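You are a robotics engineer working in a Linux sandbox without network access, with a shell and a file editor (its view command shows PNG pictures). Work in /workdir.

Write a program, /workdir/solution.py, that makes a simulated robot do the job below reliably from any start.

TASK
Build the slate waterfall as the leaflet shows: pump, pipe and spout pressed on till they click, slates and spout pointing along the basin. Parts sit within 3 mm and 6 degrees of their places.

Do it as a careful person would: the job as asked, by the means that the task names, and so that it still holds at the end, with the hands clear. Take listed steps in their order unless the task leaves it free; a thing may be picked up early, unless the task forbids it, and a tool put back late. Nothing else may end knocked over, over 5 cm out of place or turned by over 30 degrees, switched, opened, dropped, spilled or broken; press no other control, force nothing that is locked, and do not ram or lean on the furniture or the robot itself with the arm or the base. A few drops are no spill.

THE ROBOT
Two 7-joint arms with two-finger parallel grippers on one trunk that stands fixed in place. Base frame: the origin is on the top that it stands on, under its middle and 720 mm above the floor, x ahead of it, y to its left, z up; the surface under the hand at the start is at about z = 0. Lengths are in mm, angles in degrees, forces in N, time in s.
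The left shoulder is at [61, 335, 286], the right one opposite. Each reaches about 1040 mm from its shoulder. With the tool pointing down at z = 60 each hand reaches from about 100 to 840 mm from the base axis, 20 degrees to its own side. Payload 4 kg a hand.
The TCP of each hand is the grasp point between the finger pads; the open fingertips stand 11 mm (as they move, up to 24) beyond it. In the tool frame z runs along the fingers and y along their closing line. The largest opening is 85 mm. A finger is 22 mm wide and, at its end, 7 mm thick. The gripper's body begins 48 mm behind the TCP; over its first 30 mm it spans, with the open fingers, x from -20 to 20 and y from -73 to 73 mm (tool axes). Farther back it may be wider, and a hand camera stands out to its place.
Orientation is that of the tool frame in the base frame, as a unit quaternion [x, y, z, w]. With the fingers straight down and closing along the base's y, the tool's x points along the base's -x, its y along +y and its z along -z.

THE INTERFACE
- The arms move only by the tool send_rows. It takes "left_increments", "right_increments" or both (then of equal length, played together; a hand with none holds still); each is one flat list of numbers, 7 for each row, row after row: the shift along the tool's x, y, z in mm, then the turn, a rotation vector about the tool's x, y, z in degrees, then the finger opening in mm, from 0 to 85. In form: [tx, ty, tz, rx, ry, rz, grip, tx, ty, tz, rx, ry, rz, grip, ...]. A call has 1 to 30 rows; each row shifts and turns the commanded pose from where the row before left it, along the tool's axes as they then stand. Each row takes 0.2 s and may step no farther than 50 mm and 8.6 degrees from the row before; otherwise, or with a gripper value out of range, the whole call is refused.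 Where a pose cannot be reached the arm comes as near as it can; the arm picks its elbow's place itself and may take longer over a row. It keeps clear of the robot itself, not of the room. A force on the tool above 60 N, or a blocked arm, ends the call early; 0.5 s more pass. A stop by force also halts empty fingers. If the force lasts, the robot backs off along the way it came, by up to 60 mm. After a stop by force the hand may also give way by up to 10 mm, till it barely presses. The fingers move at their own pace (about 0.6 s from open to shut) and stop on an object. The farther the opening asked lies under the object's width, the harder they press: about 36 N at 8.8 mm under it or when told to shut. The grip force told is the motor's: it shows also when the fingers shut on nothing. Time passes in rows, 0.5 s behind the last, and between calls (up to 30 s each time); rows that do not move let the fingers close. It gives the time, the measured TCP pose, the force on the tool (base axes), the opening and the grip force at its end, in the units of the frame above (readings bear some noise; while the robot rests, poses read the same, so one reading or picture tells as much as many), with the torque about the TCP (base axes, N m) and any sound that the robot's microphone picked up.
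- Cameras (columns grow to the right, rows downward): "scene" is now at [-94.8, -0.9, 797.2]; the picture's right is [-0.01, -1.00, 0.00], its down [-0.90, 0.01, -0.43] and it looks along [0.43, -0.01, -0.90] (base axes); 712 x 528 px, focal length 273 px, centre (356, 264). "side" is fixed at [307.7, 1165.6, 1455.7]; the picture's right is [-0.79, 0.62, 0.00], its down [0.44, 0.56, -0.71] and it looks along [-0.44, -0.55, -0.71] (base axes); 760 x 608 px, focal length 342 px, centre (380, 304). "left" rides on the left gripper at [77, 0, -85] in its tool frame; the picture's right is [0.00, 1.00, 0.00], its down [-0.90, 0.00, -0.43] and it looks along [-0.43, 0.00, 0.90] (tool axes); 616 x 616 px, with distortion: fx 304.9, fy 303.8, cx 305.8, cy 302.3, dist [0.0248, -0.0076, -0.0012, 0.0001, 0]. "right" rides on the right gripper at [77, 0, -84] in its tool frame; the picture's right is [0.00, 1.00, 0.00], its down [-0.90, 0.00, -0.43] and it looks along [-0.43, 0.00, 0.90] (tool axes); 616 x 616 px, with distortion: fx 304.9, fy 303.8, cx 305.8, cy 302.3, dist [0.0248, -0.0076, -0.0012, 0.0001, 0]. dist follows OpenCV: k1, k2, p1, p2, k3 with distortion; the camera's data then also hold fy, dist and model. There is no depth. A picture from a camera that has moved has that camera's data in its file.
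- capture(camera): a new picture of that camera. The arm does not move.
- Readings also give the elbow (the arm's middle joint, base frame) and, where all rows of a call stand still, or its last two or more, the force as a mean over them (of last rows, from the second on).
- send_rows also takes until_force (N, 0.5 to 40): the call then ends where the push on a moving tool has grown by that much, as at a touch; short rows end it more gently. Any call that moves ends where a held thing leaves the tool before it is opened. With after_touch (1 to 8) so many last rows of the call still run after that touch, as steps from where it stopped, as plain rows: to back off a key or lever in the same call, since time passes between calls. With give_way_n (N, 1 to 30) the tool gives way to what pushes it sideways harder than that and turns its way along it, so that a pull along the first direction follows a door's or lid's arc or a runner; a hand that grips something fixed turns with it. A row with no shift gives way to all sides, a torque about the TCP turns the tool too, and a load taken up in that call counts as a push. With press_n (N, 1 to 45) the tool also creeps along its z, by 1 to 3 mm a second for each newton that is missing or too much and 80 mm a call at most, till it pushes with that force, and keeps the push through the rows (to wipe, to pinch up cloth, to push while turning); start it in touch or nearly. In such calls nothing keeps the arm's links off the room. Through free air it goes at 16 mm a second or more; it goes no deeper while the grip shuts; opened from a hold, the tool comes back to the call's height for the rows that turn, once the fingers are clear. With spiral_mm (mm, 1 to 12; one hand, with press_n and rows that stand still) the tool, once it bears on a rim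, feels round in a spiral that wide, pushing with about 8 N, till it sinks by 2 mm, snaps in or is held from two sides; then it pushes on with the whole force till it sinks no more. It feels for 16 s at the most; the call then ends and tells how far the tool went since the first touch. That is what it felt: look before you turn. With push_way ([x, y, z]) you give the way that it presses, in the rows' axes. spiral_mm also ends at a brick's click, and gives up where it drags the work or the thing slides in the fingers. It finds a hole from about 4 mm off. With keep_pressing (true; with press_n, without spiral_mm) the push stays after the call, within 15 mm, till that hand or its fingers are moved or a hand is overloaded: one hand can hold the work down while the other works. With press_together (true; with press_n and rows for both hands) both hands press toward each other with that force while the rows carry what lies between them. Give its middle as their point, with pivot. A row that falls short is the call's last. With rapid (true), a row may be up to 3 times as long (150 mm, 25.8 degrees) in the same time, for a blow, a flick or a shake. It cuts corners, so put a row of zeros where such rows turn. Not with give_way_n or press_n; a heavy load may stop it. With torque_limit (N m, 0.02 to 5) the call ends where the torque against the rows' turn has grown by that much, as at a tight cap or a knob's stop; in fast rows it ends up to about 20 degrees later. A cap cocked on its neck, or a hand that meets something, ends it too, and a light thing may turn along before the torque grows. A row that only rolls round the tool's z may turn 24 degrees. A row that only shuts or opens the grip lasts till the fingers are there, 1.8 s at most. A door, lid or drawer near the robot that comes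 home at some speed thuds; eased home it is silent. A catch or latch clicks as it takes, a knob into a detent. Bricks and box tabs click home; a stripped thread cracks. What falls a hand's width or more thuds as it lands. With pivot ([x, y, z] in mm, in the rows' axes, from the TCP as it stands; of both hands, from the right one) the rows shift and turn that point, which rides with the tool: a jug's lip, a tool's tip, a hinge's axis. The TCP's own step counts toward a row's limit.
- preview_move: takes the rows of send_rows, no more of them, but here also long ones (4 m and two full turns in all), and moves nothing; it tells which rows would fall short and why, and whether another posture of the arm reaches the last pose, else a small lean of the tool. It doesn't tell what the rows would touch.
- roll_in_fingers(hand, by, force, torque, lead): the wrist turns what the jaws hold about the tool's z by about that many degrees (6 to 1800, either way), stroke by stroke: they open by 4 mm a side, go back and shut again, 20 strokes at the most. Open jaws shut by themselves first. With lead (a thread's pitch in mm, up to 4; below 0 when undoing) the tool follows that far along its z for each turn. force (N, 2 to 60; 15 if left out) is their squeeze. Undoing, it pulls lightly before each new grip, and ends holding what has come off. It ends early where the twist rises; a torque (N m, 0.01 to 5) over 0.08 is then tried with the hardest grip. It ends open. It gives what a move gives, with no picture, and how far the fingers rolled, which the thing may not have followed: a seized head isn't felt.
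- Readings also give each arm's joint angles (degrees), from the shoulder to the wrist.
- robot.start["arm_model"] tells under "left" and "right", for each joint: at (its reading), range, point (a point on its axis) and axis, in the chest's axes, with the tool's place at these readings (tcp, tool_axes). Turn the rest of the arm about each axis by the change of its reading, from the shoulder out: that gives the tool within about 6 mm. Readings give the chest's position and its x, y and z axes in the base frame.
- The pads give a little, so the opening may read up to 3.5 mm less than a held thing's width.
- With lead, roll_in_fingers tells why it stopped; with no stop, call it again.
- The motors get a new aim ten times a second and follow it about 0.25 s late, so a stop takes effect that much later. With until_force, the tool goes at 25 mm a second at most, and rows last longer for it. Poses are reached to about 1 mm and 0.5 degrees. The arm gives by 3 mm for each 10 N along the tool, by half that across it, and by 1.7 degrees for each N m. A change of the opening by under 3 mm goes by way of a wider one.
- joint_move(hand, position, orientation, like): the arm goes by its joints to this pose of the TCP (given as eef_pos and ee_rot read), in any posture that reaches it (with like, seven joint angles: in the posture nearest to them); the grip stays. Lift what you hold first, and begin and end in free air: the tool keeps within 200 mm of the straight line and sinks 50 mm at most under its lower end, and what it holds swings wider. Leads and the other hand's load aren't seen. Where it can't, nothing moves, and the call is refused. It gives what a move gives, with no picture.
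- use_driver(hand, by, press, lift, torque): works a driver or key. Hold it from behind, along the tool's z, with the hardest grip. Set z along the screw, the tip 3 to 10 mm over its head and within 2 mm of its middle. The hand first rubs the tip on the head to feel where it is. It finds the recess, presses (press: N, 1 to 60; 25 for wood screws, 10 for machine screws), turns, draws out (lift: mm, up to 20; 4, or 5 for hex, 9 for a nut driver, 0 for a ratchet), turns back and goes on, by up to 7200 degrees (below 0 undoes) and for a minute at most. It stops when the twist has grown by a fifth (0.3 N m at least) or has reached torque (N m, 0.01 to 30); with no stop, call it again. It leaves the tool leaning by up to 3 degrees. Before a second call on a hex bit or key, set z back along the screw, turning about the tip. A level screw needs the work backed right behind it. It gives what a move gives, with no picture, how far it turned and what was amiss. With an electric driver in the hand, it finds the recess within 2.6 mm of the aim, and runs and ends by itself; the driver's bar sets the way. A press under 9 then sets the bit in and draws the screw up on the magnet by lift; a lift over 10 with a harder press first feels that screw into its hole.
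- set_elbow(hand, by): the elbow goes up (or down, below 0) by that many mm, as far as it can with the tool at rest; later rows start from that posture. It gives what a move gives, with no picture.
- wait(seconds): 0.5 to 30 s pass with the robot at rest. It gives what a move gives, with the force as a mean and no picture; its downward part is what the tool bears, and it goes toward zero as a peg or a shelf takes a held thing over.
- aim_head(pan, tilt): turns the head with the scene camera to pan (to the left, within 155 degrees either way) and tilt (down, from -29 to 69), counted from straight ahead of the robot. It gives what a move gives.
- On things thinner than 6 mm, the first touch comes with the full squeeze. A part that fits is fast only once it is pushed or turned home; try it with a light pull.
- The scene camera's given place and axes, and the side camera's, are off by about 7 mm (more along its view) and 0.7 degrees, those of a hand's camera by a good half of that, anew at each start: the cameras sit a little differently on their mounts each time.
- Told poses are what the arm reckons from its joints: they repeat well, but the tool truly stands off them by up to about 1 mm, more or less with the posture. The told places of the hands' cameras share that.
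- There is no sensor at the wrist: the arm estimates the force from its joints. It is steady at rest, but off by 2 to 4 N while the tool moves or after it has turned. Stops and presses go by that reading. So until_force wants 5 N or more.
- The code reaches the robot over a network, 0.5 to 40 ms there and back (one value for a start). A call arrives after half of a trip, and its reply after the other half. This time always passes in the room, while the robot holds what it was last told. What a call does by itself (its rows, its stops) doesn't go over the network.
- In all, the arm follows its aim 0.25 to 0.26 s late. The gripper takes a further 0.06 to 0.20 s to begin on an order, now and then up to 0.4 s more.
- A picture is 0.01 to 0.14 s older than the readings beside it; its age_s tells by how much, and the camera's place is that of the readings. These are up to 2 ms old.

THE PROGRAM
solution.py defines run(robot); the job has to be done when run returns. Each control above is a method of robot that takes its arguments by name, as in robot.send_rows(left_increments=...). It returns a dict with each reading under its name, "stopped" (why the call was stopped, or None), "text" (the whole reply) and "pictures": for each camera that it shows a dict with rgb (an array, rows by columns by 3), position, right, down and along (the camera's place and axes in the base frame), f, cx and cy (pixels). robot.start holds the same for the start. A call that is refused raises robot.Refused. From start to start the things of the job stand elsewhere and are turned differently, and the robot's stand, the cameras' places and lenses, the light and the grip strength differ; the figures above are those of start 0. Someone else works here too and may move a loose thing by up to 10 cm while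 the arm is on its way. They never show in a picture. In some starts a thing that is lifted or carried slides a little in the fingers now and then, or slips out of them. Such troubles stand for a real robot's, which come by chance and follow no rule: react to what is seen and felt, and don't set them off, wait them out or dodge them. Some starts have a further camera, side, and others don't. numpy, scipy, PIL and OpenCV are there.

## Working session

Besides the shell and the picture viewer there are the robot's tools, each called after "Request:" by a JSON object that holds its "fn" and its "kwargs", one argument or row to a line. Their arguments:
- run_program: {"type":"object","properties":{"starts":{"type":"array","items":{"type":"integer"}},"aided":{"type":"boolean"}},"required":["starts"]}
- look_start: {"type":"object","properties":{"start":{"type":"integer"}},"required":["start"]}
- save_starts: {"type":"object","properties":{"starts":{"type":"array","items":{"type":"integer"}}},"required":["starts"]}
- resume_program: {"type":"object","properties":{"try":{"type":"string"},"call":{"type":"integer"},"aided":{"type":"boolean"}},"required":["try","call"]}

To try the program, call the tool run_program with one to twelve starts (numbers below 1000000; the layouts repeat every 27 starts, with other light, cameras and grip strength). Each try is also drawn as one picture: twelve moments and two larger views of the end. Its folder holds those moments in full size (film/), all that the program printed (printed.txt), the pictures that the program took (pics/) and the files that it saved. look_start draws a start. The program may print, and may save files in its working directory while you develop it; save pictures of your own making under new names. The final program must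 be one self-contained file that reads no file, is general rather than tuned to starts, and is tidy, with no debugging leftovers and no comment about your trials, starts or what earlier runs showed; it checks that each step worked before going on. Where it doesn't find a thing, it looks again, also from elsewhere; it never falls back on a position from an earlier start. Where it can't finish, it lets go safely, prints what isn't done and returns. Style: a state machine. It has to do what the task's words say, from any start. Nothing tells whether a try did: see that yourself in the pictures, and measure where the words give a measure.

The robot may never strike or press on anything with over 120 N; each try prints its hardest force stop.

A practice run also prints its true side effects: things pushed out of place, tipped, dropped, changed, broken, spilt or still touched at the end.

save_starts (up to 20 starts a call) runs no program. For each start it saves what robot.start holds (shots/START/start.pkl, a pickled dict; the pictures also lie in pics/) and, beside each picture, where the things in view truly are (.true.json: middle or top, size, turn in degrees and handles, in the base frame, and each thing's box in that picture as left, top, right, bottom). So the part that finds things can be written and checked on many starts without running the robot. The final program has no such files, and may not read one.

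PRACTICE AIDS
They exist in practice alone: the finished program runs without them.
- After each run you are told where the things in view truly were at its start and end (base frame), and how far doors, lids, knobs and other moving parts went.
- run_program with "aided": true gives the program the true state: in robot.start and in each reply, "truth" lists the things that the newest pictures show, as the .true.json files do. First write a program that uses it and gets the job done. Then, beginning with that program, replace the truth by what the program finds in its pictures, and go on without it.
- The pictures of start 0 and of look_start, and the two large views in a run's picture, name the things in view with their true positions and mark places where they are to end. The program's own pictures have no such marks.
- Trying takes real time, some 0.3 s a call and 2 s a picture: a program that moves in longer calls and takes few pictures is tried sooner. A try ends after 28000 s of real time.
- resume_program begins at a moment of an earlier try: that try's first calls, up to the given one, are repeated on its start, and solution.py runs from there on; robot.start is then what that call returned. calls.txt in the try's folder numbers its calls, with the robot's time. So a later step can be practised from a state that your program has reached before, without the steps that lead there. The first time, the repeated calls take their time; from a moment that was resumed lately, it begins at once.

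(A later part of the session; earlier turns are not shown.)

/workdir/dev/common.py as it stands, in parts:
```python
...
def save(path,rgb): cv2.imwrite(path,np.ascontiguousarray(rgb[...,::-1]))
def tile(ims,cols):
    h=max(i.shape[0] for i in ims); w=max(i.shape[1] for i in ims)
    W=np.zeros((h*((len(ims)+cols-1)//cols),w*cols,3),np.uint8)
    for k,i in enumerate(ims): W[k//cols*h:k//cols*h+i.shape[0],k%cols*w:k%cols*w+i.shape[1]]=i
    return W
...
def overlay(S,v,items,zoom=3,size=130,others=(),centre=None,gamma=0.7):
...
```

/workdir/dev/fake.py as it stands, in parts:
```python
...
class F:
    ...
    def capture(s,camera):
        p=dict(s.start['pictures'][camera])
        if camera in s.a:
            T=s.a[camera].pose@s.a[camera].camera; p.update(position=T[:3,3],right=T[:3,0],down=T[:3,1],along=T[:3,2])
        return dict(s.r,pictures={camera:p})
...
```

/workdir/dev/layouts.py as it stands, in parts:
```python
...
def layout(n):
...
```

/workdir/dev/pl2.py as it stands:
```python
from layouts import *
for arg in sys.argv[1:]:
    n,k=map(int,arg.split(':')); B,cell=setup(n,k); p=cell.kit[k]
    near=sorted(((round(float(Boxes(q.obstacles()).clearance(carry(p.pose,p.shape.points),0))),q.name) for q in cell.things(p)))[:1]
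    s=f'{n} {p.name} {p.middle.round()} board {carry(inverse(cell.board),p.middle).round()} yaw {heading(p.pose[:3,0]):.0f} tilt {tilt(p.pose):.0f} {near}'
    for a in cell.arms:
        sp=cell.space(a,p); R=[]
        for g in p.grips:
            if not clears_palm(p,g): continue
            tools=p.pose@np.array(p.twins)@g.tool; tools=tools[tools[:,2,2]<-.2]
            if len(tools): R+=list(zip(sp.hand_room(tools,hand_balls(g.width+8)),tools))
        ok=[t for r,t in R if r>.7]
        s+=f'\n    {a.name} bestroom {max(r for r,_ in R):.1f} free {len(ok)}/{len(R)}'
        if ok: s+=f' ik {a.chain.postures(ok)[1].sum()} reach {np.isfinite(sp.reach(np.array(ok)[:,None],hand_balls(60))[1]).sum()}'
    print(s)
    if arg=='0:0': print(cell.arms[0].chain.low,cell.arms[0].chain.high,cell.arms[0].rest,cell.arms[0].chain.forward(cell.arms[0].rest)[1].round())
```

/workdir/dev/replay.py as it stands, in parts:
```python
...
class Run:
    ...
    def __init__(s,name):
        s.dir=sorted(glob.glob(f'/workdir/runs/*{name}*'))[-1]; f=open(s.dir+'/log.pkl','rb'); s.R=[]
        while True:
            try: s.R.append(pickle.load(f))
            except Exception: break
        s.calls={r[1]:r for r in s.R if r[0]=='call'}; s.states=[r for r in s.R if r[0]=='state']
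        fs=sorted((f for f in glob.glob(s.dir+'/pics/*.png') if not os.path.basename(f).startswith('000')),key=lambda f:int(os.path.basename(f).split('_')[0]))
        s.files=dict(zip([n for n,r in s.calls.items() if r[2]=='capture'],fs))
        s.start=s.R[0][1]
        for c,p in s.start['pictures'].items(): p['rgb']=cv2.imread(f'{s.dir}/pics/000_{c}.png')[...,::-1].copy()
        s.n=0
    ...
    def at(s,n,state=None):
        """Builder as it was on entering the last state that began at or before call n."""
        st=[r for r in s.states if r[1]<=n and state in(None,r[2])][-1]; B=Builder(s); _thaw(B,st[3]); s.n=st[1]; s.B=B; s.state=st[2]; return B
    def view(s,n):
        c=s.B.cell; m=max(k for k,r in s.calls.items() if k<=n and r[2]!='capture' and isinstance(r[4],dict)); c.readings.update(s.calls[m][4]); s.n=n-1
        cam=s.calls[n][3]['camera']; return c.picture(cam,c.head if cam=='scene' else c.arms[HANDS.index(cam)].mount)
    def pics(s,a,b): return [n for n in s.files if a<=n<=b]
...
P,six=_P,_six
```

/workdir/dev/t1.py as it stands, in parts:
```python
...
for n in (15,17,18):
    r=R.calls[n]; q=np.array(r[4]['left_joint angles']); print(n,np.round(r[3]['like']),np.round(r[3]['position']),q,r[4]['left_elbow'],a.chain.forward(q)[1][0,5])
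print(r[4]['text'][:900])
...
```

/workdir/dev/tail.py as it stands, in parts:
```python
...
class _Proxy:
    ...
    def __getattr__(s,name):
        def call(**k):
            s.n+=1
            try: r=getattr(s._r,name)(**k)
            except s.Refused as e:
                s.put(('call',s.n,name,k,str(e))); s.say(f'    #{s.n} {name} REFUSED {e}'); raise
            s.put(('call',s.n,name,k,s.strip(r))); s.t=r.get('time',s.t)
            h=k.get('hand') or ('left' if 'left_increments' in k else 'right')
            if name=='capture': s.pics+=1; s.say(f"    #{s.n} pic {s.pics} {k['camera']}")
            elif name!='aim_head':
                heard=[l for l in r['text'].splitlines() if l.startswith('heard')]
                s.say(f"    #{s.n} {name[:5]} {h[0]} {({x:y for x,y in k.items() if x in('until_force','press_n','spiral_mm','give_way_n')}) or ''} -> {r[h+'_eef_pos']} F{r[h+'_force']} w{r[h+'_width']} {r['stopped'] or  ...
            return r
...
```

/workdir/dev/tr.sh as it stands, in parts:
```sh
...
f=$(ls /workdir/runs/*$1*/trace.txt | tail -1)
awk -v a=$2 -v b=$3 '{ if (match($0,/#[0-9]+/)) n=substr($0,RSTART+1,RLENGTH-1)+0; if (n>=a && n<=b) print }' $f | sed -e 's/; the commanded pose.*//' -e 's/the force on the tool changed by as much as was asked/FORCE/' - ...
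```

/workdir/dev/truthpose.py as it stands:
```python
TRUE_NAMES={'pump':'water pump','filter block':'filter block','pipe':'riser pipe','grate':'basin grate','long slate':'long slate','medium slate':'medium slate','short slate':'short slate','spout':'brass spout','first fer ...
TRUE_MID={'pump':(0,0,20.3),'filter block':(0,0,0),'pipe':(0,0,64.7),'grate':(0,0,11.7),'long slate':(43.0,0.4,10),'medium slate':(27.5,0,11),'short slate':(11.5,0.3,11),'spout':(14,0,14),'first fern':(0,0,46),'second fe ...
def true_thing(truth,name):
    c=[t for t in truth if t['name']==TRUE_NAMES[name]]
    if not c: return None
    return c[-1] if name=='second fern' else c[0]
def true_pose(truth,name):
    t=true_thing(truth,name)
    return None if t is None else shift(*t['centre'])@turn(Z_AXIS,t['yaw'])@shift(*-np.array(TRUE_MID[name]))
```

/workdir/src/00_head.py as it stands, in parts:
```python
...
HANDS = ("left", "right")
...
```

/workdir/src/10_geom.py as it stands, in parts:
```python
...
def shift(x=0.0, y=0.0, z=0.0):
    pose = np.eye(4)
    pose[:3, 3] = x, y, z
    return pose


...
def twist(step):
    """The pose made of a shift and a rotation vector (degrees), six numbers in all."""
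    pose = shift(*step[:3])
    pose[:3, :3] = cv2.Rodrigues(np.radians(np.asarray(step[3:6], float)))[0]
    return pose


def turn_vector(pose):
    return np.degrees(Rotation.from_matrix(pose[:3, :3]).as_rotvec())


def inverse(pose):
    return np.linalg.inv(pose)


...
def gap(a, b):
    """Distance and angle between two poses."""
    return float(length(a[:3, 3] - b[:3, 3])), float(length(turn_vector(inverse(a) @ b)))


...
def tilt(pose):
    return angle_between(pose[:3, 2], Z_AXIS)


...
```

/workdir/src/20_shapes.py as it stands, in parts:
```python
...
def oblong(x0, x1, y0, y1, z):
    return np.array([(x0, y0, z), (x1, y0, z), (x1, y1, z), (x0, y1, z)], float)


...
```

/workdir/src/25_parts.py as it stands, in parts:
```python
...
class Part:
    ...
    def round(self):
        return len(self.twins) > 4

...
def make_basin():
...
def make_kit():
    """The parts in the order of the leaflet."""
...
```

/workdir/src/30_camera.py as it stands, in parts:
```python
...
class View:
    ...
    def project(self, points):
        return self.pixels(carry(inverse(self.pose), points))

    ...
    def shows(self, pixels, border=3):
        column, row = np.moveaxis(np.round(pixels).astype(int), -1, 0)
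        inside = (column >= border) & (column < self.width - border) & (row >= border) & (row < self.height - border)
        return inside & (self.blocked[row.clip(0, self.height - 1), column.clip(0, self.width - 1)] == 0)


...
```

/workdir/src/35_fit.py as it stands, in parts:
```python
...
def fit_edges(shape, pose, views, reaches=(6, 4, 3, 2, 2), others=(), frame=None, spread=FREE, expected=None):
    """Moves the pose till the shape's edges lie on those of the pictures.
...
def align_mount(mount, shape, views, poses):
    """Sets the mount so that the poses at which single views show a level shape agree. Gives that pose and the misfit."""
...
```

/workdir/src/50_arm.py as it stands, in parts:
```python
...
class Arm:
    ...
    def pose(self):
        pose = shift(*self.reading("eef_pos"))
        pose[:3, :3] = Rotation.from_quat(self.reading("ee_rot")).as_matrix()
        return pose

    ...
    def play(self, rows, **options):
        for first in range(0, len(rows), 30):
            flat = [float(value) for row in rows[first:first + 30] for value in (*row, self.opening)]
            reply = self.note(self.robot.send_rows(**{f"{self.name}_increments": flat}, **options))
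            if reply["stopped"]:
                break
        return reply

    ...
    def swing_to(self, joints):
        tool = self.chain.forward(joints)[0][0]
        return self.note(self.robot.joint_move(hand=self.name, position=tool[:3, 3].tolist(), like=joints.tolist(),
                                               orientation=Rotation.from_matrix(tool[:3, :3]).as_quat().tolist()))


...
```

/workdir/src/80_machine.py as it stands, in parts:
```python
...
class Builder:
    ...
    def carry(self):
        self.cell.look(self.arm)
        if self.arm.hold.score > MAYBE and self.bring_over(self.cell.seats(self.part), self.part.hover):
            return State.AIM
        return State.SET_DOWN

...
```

View /tmp/a.png

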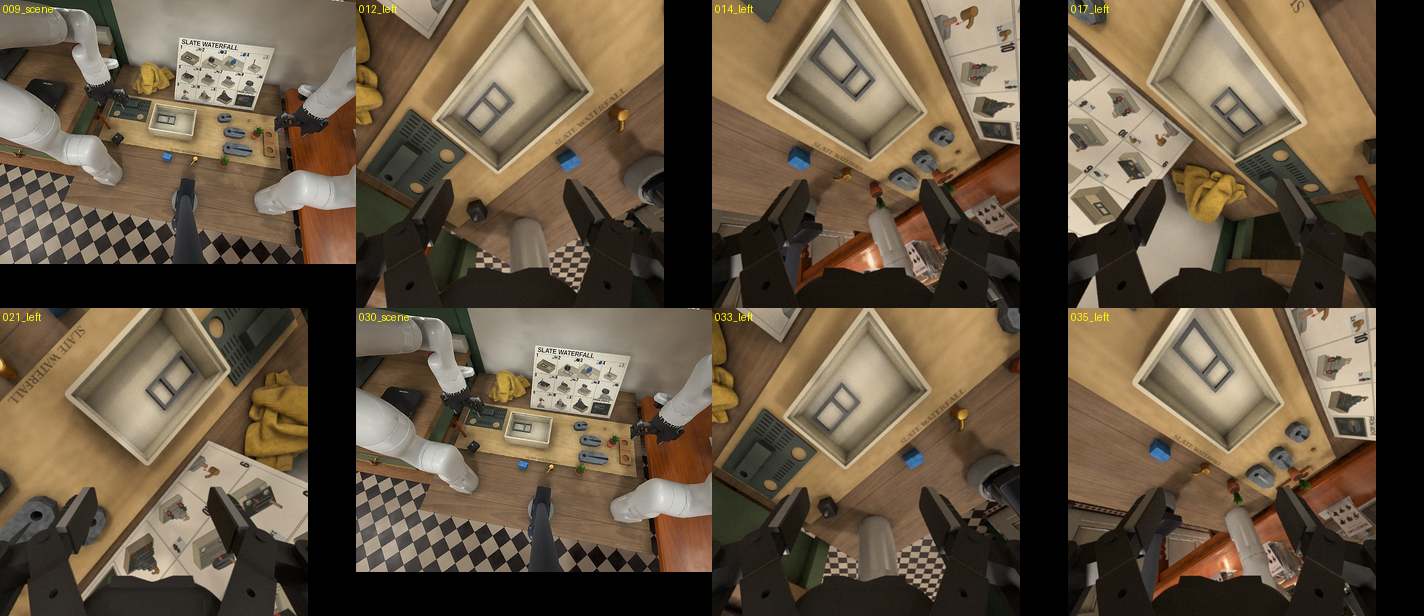

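```bash
cd /workdir/dev; cat > t2.py <<'EOF'
from replay import *
ims=[]
for run,st,ns in (('008_start25',151,(149,152,164)),('008_start19',147,(145,148,160)),('008_start19',384,(381,385,389))):
    R=Run(run); B=R.at(st); a=B.arm; hold=a.hold.pose
    for n in ns:
        v=R.view(n); ims.append(overlay(S,v,[(B.part.shape,a.pose@hold)],zoom=3,size=150))
save('/tmp/a.png',tile(ims,3))
EOF
python3 t2.py
```

```text
(no output)
```

View /tmp/a.png

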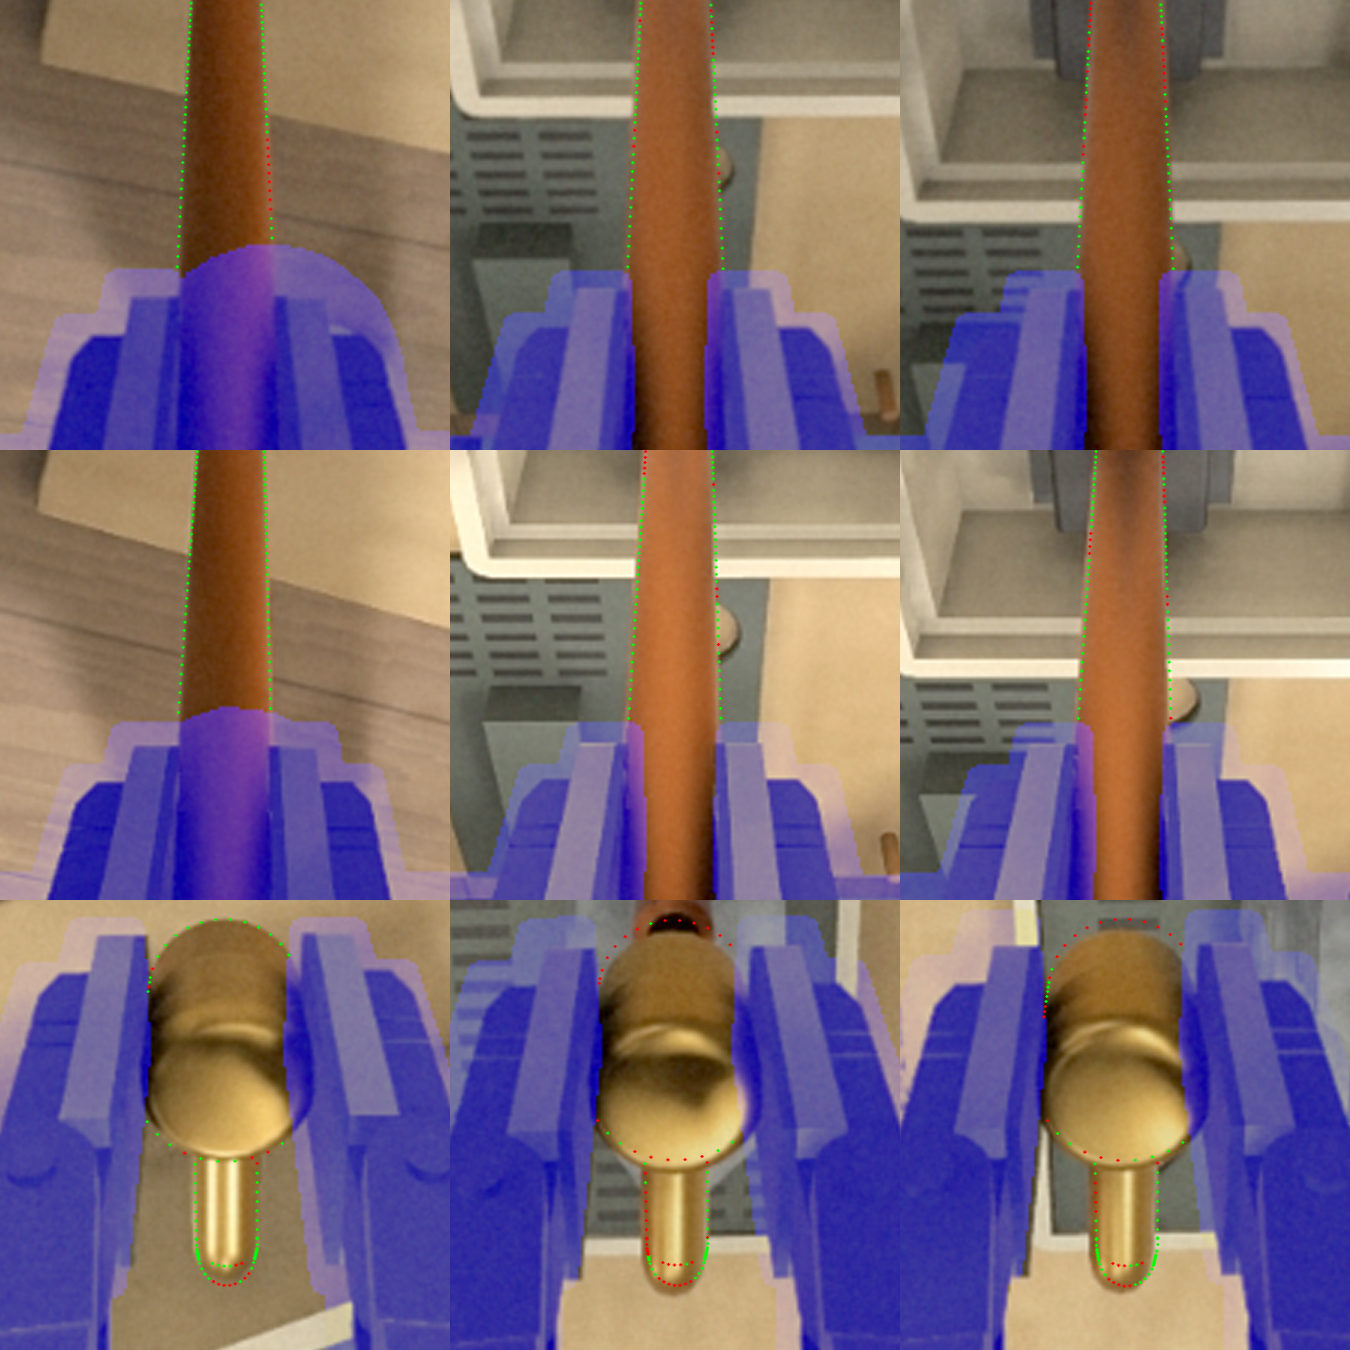

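```bash
cd /workdir/dev; cat > t3.py <<'EOF'
from replay import *
def T(r,h):
    p=shift(*r[h+'_eef_pos']); p[:3,:3]=Rotation.from_quat(r[h+'_ee_rot']).as_matrix(); return p
R=Run('008_start19'); B=R.at(400)
print({k:v for k,v in R.calls[385][4]['pictures']['right'].items()}, list(R.calls[385][4]))
D={'joint_move':[],'send_rows':[]}
for n in R.files:
    r=R.calls[n]; h=r[3]['camera']; p=R.calls[n-1]
    if h=='scene' or p[2]=='capture': continue
    v=r[4]['pictures'][h]; C=shift(*v['position']); C[:3,:3]=np.array([v['right'],v['down'],v['along']]).T
    D[p[2]].append(gap(C@inverse(B.cell.arms[HANDS.index(h)].camera),T(p[4],h))+(r[4].get('time',0)-p[4]['time'],))
for k,d in D.items(): print(k,np.percentile(d,[10,50,90,100],axis=0).T)
# commanded vs measured
cmd={}
for n,r in R.calls.items():
    if r[2]=='joint_move':
        h=r[3]['hand']; c=shift(*r[3]['position']); c[:3,:3]=Rotation.from_quat(r[3]['orientation']).as_matrix(); cmd[h]=c; old=c
    elif r[2]=='send_rows':
        h='left' if 'left_increments' in r[3] else 'right'
        if h not in cmd: continue
        old=cmd[h]
        for row in np.reshape(r[3][h+'_increments'],(-1,7)): cmd[h]=cmd[h]@twist(row)
    else: continue
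    if 136<=n<=161 or 184<=n<=197: m=T(r[4],h); print(n,r[2][:5],'step',(cmd[h]-old)[:3,3].round(1),'meas-cmd',(m-cmd[h])[:3,3].round(1),turn_vector(m@inverse(cmd[h])).round(1),'UF' if 'until_force' in r[3] else '')
EOF
python3 t3.py
```

```text
{'position': array([366.5, 221. , 318. ]), 'right': array([ 1.  , -0.01, -0.  ]), 'down': array([-0.01, -0.96,  0.27]), 'along': array([-0.01, -0.27, -0.96]), 'f': 304.9, 'cx': 305.8, 'cy': 302.3, 'fy': 303.8, 'dist': array([ 0.02, -0.01, -0.  ,  0.  ,  0.  ]), 'model': 'radial', 'age_s': 0.034} ['stopped', 'text', 'taken', 'pictures']
joint_move [[   0.77    1.43    2.35    2.78]
 [   0.06    0.12    0.18    0.25]
 [-751.12 -416.    -82.82  -27.2 ]]
send_rows [[   0.62    1.01    1.91    2.17]
 [   0.07    0.1     0.17    0.2 ]
 [-685.4  -501.7  -221.22 -169.5 ]]
136 joint step [0. 0. 0.] meas-cmd [-0.   0.1 -0.4] [ 0.3 -0.   0.1] 
138 send_ step [-0.1 -0.3  0.4] meas-cmd [0.1 0.5 0.2] [-0.  -0.2  0.2] 
139 send_ step [-0.1 -0.5 -0.6] meas-cmd [-0.1 -0.7  0.1] [-0.   0.1 -0.1] 
140 send_ step [0.1 1.2 0.1] meas-cmd [-0.5  0.2 -0.3] [-0.1 -0.1  0.2] 
141 send_ step [-19.1  -8.  -56.6] meas-cmd [0.7 0.2 0.2] [-0.2  0.3  0. ] UF
142 send_ step [-1.1 -0.2 -0.6] meas-cmd [ 0.8 -0.5  0.5] [-0.3  0.1 -0.2] UF
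143 send_ step [0. 0. 0.] meas-cmd [ 0.7 -0.4  0.5] [-0.1  0.2 -0.2] 
144 send_ step [-0.1 -0.1 45. ] meas-cmd [ 0.5 -0.4  0.8] [-0.3  0.1 -0.2] 
146 joint step [0. 0. 0.] meas-cmd [ 0.3 -0.6  0.5] [-0.1 -0.1  0. ] 
147 joint step [0. 0. 0.] meas-cmd [-0.1 -0.4 -0.3] [-0.1 -0.   0.1] 
149 send_ step [15. -0. -0.] meas-cmd [ 0.4  0.3 -0. ] [-0.1  0.   0.2] 
151 send_ step [-60.5  -0.5  -0.4] meas-cmd [ 0.4  0.6 -0.2] [-0.2 -0.   0.1] 
153 send_ step [45.2 -2.  -0.3] meas-cmd [ 0.6  0.1 -0.2] [-0.3  0.  -0.1] 
154 send_ step [ -0.2   0.7 -13.4] meas-cmd [-0.3  0.  -0.5] [ 0.1  0.1 -0.3] UF
156 send_ step [ 0.9 -0.  -7.7] meas-cmd [-0.1  0.5 -0.2] [0.1 0.2 0. ] 
157 send_ step [-0.2 -0.4 -0.3] meas-cmd [ 0.2 -0.4 -0.4] [0.1 0.2 0.3] 
158 send_ step [-0.3  0.9  0.2] meas-cmd [ 0.5 -0.2 -0.7] [0.1 0.3 0.1] 
159 send_ step [ -0.1  -0.2 -18.7] meas-cmd [-0.2  0.2  0.7] [ 0.2 -0.1 -0.1] UF
161 send_ step [0. 0. 0.] meas-cmd [ 0.   0.7 -0.3] [ 0.3 -0.2  0.1] 
184 joint step [0. 0. 0.] meas-cmd [-0.2 -0.5 -0.6] [0.2 0.1 0.2] 
186 send_ step [-80.    0.3  -0.1] meas-cmd [-0.2  0.8  0.1] [0.2 0.1 0.2] 
188 send_ step [ 39.7 -71.   -0.3] meas-cmd [-0.3 -0.2 -1. ] [0.3 0.2 0.2] 
190 send_ step [40.  70.8  0.7] meas-cmd [ 0.3  0.3 -0.1] [-0.2  0.1  0.1] 
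192 send_ step [ -0.6  -0.5 -14.6] meas-cmd [ 0.2 -0.1 -0.5] [ 0.1 -0.1 -0.2] 
193 send_ step [0.1 0.3 0.4] meas-cmd [ 0.1 -0.2 -0.2] [ 0.2 -0.2  0.1] 
194 send_ step [ 0.1  0.1 -0.3] meas-cmd [-0.2 -0.3  0. ] [ 0.   0.  -0.1] 
195 send_ step [  0.3   0.1 -10.2] meas-cmd [0.4 0.2 0.2] [-0.1  0.1  0.2] UF
197 send_ step [  -0.4   -0.3 -113.7] meas-cmd [ 0.5 -0.4  2. ] [-0.1 -0.1 -0. ] UF
```

```bash
cd /workdir/dev; cat > t3.py <<'EOF'
from replay import *
def T(r,h):
    p=shift(*r[h+'_eef_pos']); p[:3,:3]=Rotation.from_quat(r[h+'_ee_rot']).as_matrix(); return p
R=Run('008_start19'); B=R.at(400)
print(R.calls[385][4]['taken'],R.calls[385][4]['text'][:400]); v=R.calls[385][4]['pictures']['right']; print(v['position'].tolist(),v['right'].tolist()); print([six(a.camera) for a in B.cell.arms])
for n in R.pics(130,200)+R.pics(360,400):
    r=R.calls[n]; h=r[3]['camera']; p=R.calls[n-1]
    if h=='scene' or p[2]=='capture': continue
    v=r[4]['pictures'][h]; C=shift(*v['position']); C[:3,:3]=np.array([v['right'],v['down'],v['along']]).T
    t=T(p[4],h); E=C@inverse(B.cell.arms[HANDS.index(h)].camera)
    print(n,h[0],p[2][:5],'tool',(inverse(t)@C)[:3,3].round(1),turn_vector(inverse(t)@E).round(2),'base',(E-t)[:3,3].round(1),v['age_s'])
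EOF
python3 t3.py
```

```text
 taken
[366.5, 221.0, 318.0] [0.9999, -0.0129, -0.0031]
['[76.3, -0.5, -85.2, -20.0, -20.0, 88.2]', '[76.8, -1.0, -83.6, -20.0, -20.1, 88.3]']
130 l joint tool [ 77.3   0.4 -85. ] [0.03 0.02 0.09] base [ 0.2 -1.2  0.1] 0.022
132 l joint tool [ 77.4   0.3 -85.2] [-0.03 -0.02  0.05] base [-0.7 -1.1 -0.1] 0.046
134 l joint tool [ 77.1   0.7 -84.7] [-0.03  0.    0.04] base [ 0.7 -1.2 -0.3] 0.027
137 l joint tool [ 76.6   0.7 -84.9] [-0.09  0.01  0.13] base [ 0.5 -1.  -0.4] 0.045
145 l send_ tool [ 76.4   0.6 -85. ] [0.05 0.12 0.02] base [ 0.5 -0.8 -0.3] 0.039
148 l joint tool [ 77.4  -0.2 -85.4] [-0.07  0.    0.07] base [-0.3 -1.1 -0.1] 0.045
150 l send_ tool [ 77.4  -0.2 -85.1] [-0.01 -0.07  0.07] base [-0.2 -0.9 -0.3] 0.041
152 l send_ tool [ 77.2  -0.3 -85.1] [-0.1  -0.02 -0.01] base [-0.3 -0.7 -0.3] 0.036
155 l send_ tool [ 77.3  -0.1 -85.2] [ 0.01 -0.06  0.04] base [-0.3 -0.9 -0.2] 0.041
160 l send_ tool [ 77.3  -0.2 -85.3] [ 0.03 -0.04 -0.  ] base [-0.3 -1.  -0.2] 0.032
165 l joint tool [ 77.5  -0.4 -85.1] [ 0.07 -0.01  0.02] base [ 0.2 -1.1 -0.3] 0.042
167 l joint tool [ 77.    1.  -84.7] [0.05 0.12 0.  ] base [ 0.8 -1.5 -0.1] 0.035
169 l joint tool [ 76.4   0.4 -84.8] [-0.03  0.06  0.01] base [ 0.7 -0.7 -0.2] 0.044
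172 l joint tool [ 77.3   0.2 -85.5] [-0.02  0.03  0.08] base [ 0.3 -1.1 -0.1] 0.038
175 l joint tool [ 76.3   0.1 -85.3] [-0.04  0.04 -0.06] base [ 0.7 -0.1  0.1] 0.029
182 l send_ tool [ 76.2   0.3 -85.2] [0.07 0.01 0.08] base [ 0.5 -0.1 -0. ] 0.048
185 l joint tool [ 76.4   0.4 -85.2] [-0.    0.01  0.04] base [0.8 0.1 0. ] 0.042
187 l send_ tool [ 76.3   0.3 -85. ] [-0.07 -0.04  0.03] base [ 0.8 -0.1 -0.1] 0.036
189 l send_ tool [ 76.    0.1 -85.5] [-0.05 -0.08 -0.01] base [ 0.7 -0.5  0.2] 0.038
191 l send_ tool [ 76.3   0.  -85.3] [-0.02  0.04  0.03] base [0.5 0.  0.1] 0.039
196 l send_ tool [ 76.5   0.2 -85.3] [-0.04  0.01  0.08] base [0.6 0.1 0.2] 0.042
198 l send_ tool [ 76.3   0.3 -85.1] [-0.02  0.04  0.05] base [ 0.7  0.1 -0.1] 0.035
361 l joint tool [ 75.9   0.5 -84.8] [-0.14  0.05  0.17] base [ 1.  -0.5 -0.1] 0.032
363 l joint tool [ 76.8   0.5 -85.3] [0.03 0.07 0.04] base [ 1.  -0.2  0.2] 0.052
365 l joint tool [ 75.9  -0.4 -84.6] [-0.02 -0.    0.05] base [ 0.5 -0.4 -0.3] 0.032
367 l joint tool [ 76.5   0.4 -85.4] [ 0.04  0.02 -0.01] base [0.8 0.1 0.2] 0.03
374 r joint tool [ 77.4   1.  -83.7] [-0.02 -0.01 -0.07] base [-0.3 -2.2  0.2] 0.044
381 r send_ tool [ 77.2   0.8 -83.8] [-0.01  0.14 -0.08] base [-0.2 -2.   0.1] 0.028
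385 r joint tool [ 75.8   0.6 -84.6] [-0.09  0.07  0.06] base [ 1.6 -1.   0.7] 0.034
387 r send_ tool [ 75.7   0.5 -84.2] [-0.04  0.14 -0.11] base [ 1.7 -0.9  0.3] 0.04
389 r send_ tool [ 75.7   0.3 -84. ] [-0.01  0.09  0.03] base [ 1.3 -1.   0.1] 0.027
391 r send_ tool [ 75.5   0.5 -84.1] [-0.09  0.17 -0.01] base [ 1.6 -1.   0.1] 0.036
399 r joint tool [ 76.3   1.  -83.9] [ 0.07  0.09 -0.08] base [ 1.2 -1.6 -0.5] 0.044
```

```bash
cd /workdir/dev; cat > t4.py <<'EOF'
from replay import *
for run,last in (('008_start19',160),('008_start25',160)):
  R=Run(run); B=R.at(last); c=B.cell
  for a in c.arms:
    views=[];poses=[];tools=[]
    for n in R.pics(1,last):
        if R.calls[n][3]['camera']!=a.name: continue
        v=R.view(n)
        if v.shows(v.project(carry(c.basin.pose,c.basin.shape.points))).mean()<0.6: continue
        f=fit_edges(c.basin.shape,c.basin.pose,[v],spread=(30,30,30,1,1,30))
        if f.score>0.6: views.append(v);poses.append(f.pose);tools.append(a.pose)
    rel=[inverse(v.pose)@p for v,p in zip(views,poses)]
    for variant in (0,1):
        if variant:
            for v,t in zip(views,tools): v.told[:3,3]=t[:3,3]-v.told[:3,:3]@inverse(a.camera)[:3,3]
        p,m=align_mount(a.mount,c.basin.shape,views,[v.pose@r for v,r in zip(views,rel)])
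        e=np.array([carry(v.pose@r,(0,0,50)) for v,r in zip(views,rel)])
        print(run,a.name,len(views),variant,P(p),round(m,2),e.std(0),six(a.mount.error))
EOF
python3 t4.py
```

```text
008_start19 left 15 0 [347.7, 108.8, 9.5] yaw -90.1 tilt 0.0 0.43 [0.19 0.43 0.23] [3.2, -0.2, -2.6, -0.4, -0.3, 0.3]
008_start19 left 15 1 [347.5, 109.4, 9.3] yaw -90.1 tilt 0.0 0.31 [0.13 0.33 0.25] [3.9, -0.7, -2.5, -0.4, -0.3, 0.2]
008_start19 right 11 0 [347.3, 109.5, 9.8] yaw -90.0 tilt 0.0 0.45 [0.18 0.3  0.37] [-1.2, -2.1, -0.0, -0.2, 0.3, 0.5]
008_start19 right 11 1 [347.1, 110.5, 10.4] yaw -90.0 tilt 0.0 0.33 [0.1  0.26 0.34] [0.1, -1.6, -1.0, -0.1, 0.3, 0.5]
008_start25 left 22 0 [347.0, 108.6, 10.0] yaw -90.0 tilt 0.0 0.39 [0.14 0.3  0.26] [0.3, -0.8, 2.6, -0.0, 0.2, 0.1]
008_start25 left 22 1 [347.2, 109.3, 9.6] yaw -90.0 tilt 0.0 0.4 [0.13 0.29 0.23] [1.0, -0.9, 2.8, -0.0, 0.2, 0.1]
008_start25 right 4 0 [347.5, 108.8, 10.5] yaw -90.2 tilt 0.0 0.45 [0.2  0.28 0.18] [0.7, 1.2, 6.0, 0.1, -0.2, 0.3]
008_start25 right 4 1 [347.8, 109.7, 11.4] yaw -90.2 tilt 0.0 0.28 [0.14 0.12 0.07] [1.2, 1.9, 5.0, 0.1, -0.1, 0.3]
```

```bash
cd /workdir/dev; grep -h "stopped in row" ../runs/008_start25/trace.txt | cut -c80-400; python3 pl2.py 0:0 9:0 15:0 21:0 23:0 8:0 18:0 3:1 16:1 7:1 11:1 18:1 7:4 9:4 21:4 4:6 20:6 14:7 15:7 17:7 26:7 5:7 0:9 23:9
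```

```text
8] w13.2 stopped in row 7 (left hand): the force on the tool changed by as much as was asked; the commanded pose now lies on the row's line, as far along as the tool got 
0 pump [214. 379.  30.] board [-354. -133.   20.] yaw -105 tilt 0 [(31, 'pipe')]
    left bestroom 15.7 free 47/120 ik 0 reach 3
    right bestroom 10.5 free 16/120 ik 7 reach 3
[-172. -123. -172.    5. -172. -114. -172.] [172. 123. 172. 142. 172. 114. 172.] [ -1.7  -5.6   0.  129.5   0.   56.2   1.7] [[[ 60. 330. 158.]
  [ 60. 335. 286.]
  [ 39. 341. 495.]
  [ 19. 334. 705.]
  [192. 333. 588.]
  [280. 335. 530.]
  [280. 335. 362.]]]
9 pump [223. 444.  30.] board [-419. -124.   20.] yaw -108 tilt 0 [(30, 'pipe')]
    left bestroom 9.1 free 12/120 ik 0 reach 0
    right bestroom 6.0 free 9/120 ik 9 reach 6
15 pump [214. 435.  30.] board [-410. -133.   20.] yaw -56 tilt 0 [(25, 'pipe')]
    left bestroom 7.9 free 5/120 ik 0 reach 0
    right bestroom 8.2 free 4/120 ik 4 reach 0
21 pump [183. 417.  25.] board [-392. -164.   15.] yaw 105 tilt 20 [(55, 'pipe')]
    left bestroom 4.6 free 5/120 ik 0 reach 2
    right bestroom 11.6 free 49/120 ik 44 reach 8
23 pump [183. 417.  25.] board [-392. -164.   15.] yaw -75 tilt 21 [(55, 'pipe')]
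    left bestroom 1.7 free 5/120 ik 0 reach 2
    right bestroom 11.8 free 49/120 ik 41 reach 8
8 pump [213. 463.  27.] board [-438. -134.   17.] yaw 61 tilt 17 [(46, 'pipe')]
    left bestroom 2.5 free 3/126 ik 0 reach 0
    right bestroom 12.5 free 24/126 ik 24 reach 3
18 pump [181. 429.  25.] board [-404. -166.   15.] yaw 24 tilt 12 [(53, 'pipe')]
    left bestroom 4.9 free 7/122 ik 0 reach 1
    right bestroom 14.5 free 38/122 ik 35 reach 1
3 filter block [209. 419.  27.] board [-394. -138.   17.] yaw -54 tilt 0 [(34, 'pipe')]
    left bestroom 14.9 free 18/150 ik 0 reach 0
    right bestroom 10.7 free 8/150 ik 8 reach 0
16 filter block [225. 445.  27.] board [-420. -122.   17.] yaw 92 tilt 0 [(25, 'pipe')]
    left bestroom -2.9 free 0/150
    right bestroom -2.9 free 0/150
7 filter block [175.  93.  12.] board [ -68. -172.    2.] yaw -135 tilt 90 [(82, 'basin')]
    left bestroom 13.1 free 31/92 ik 15 reach 15
    right bestroom 13.1 free 31/92 ik 31 reach 21
11 filter block [180. 363.  12.] board [-338. -167.    2.] yaw -135 tilt 90 [(73, 'pipe')]
    left bestroom 6.1 free 10/92 ik 2 reach 3
    right bestroom 11.5 free 38/92 ik 35 reach 0
18 filter block [177. 306.  18.] board [-281. -170.    8.] yaw -135 tilt 90 [(110, 'basin')]
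    left bestroom 11.6 free 19/92 ik 5 reach 13
    right bestroom 17.4 free 51/92 ik 49 reach 0
7 long slate [ 198. -298.   19.] board [ 323. -149.    9.] yaw 169 tilt 8 [(78, 'medium slate')]
    left bestroom 13.4 free 26/65 ik 24 reach 0
    right bestroom 11.7 free 26/65 ik 7 reach 15
9 long slate [ 347. -290.   20.] board [315.  -0.  10.] yaw -174 tilt 0 [(21, 'medium slate')]
    left bestroom -5.2 free 0/65
    right bestroom -3.3 free 0/65
21 long slate [ 218. -315.   20.] board [ 340. -129.   10.] yaw -86 tilt 0 [(79, 'second fern')]
    left bestroom 6.3 free 11/65 ik 9 reach 6
    right bestroom 8.8 free 40/65 ik 4 reach 10
4 short slate [ 399. -410.   19.] board [435.  52.   9.] yaw 146 tilt 16 [(80, 'first fern')]
    left bestroom 5.2 free 3/75 ik 3 reach 0
    right bestroom 5.2 free 22/75 ik 5 reach 5
20 short slate [464. 167.  21.] board [-142.  117.   11.] yaw 88 tilt 0 [(22, 'basin')]
    left bestroom -0.6 free 0/75
    right bestroom -0.6 free 0/75
14 spout [ 277. -419.   14.] board [444. -70.   4.] yaw 139 tilt 0 [(157, 'second fern')]
    left bestroom 1.0 free 2/142 ik 2 reach 0
    right bestroom 2.6 free 10/142 ik 0 reach 2
15 spout [ 414. -354.   24.] board [379.  67.  14.] yaw 83 tilt 0 [(23, 'first fern')]
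    left bestroom 4.5 free 1/142 ik 1 reach 0
    right bestroom 6.4 free 7/142 ik 0 reach 0
17 spout [ 278. -395.   24.] board [420. -69.  14.] yaw -139 tilt 0 [(66, 'first fern')]
    left bestroom -3.7 free 0/142
    right bestroom -3.7 free 0/142
26 spout [ 245. -416.   14.] board [ 441. -102.    4.] yaw 126 tilt 0 [(70, 'first fern')]
    left bestroom 4.2 free 4/142 ik 3 reach 0
    right bestroom 7.2 free 14/142 ik 2 reach 2
5 spout [ 462. -314.   24.] board [339. 115.  14.] yaw 20 tilt 0 [(25, 'second fern')]
    left bestroom 14.0 free 27/142 ik 13 reach 7
    right bestroom 14.0 free 29/142 ik 29 reach 29
0 second fern [ 277. -441.   41.] board [466. -70.  31.] yaw -90 tilt 45 [(407, 'basin')]
    left bestroom 3.7 free 1/168 ik 0 reach 0
    right bestroom 6.2 free 14/168 ik 6 reach 6
23 second fern [ 158. -358.   24.] board [ 383. -189.   14.] yaw -180 tilt 75 [(359, 'basin')]
    left bestroom 14.1 free 29/114 ik 19 reach 0
    right bestroom -5.2 free 0/114
```

```bash
cd /workdir/dev; cat > t5.py <<'EOF'
from layouts import *
ims=[]
for n in range(27):
    board,P=layout(n); im=np.full((240,440,3),255,np.uint8); s=0.38
    f=lambda p:np.round((carry(inverse(board),p)[...,:2]*[1,-1]+[540,170])*s).astype(np.int32)
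    cv2.polylines(im,[f(carry(board,oblong(-425,425,-140,140,0)))],True,(200,170,90))
    cv2.polylines(im,[f(carry(board,oblong(351,399,-90,50,0)))],True,(200,170,90))
    for x in(-473,474): cv2.polylines(im,[f(carry(board,[(x,-430,0),(x,300,0)]))],False,(150,150,150))
    for y,r in((335,46),(-335,46),(0,55)): cv2.circle(im,tuple(f(np.array([61*(y!=0),y,0.]))),int(r*s),(120,120,120),-1)
    for p,c in zip([make_basin()]+make_kit(),[(200,200,200),(0,0,0),(0,80,255),(255,80,0),(0,120,120),(150,150,255),(150,150,255),(150,150,255),(220,180,0),(0,200,0),(0,200,0)]):
        if P[p.name] is None: continue
        for cs,_ in p.shape.solids: cv2.fillConvexPoly(im,cv2.convexHull(f(carry(P[p.name],cs))),c)
        if tilt(P[p.name])>1: cv2.putText(im,f'{tilt(P[p.name]):.0f}',tuple(f(P[p.name][:3,3])+[6,12]),0,0.4,(255,0,0),1)
    cv2.putText(im,str(n),(2,230),0,0.6,(255,0,0),2); ims.append(im)
save('/tmp/a.png',tile(ims,4))
EOF
python3 t5.py
```

```text
(no output)
```

View /tmp/a.png

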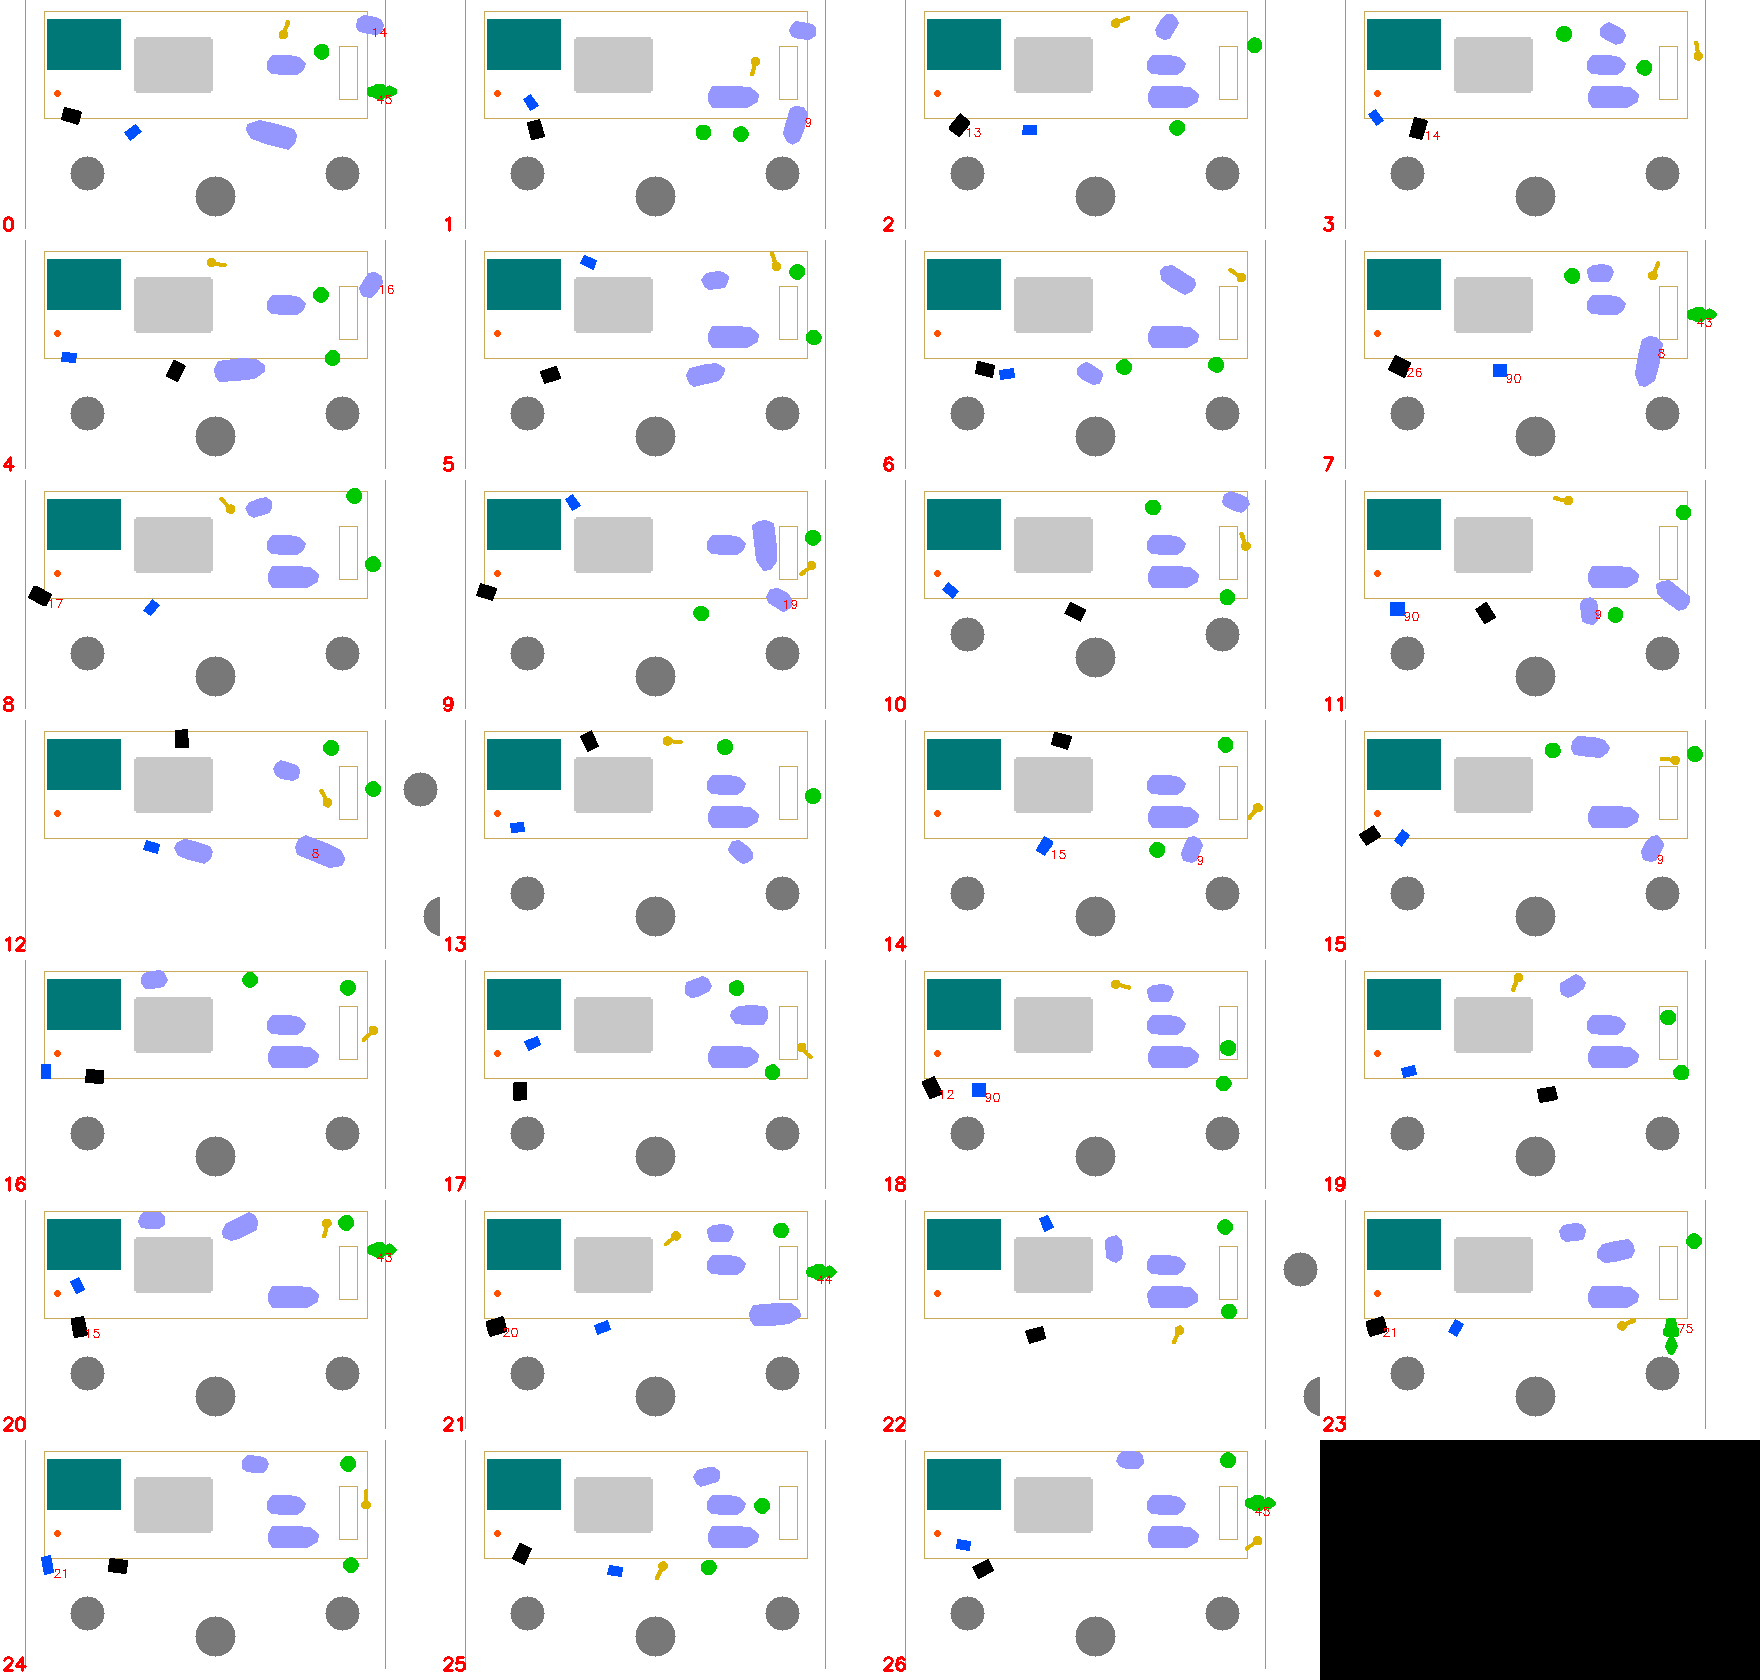

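```bash
cd /workdir; cat > solution.py <<'EOF'
def run(robot):
    for pan in (-125, 125):
        robot.aim_head(pan=pan, tilt=35)
        robot.capture(camera="scene")
EOF
ls shots/*/pics/000_side.png | tr '\n' ' '
```

```text
shots/0/pics/000_side.png shots/1/pics/000_side.png shots/10/pics/000_side.png shots/11/pics/000_side.png shots/12/pics/000_side.png shots/13/pics/000_side.png shots/14/pics/000_side.png shots/15/pics/000_side.png shots/16/pics/000_side.png shots/17/pics/000_side.png shots/18/pics/000_side.png shots/19/pics/000_side.png shots/2/pics/000_side.png shots/20/pics/000_side.png shots/21/pics/000_side.png shots/22/pics/000_side.png shots/23/pics/000_side.png shots/24/pics/000_side.png shots/25/pics/000_side.png shots/26/pics/000_side.png shots/3/pics/000_side.png shots/4/pics/000_side.png shots/5/pics/000_side.png shots/6/pics/000_side.png shots/7/pics/000_side.png shots/8/pics/000_side.png shots/9/pics/000_side.png 
```

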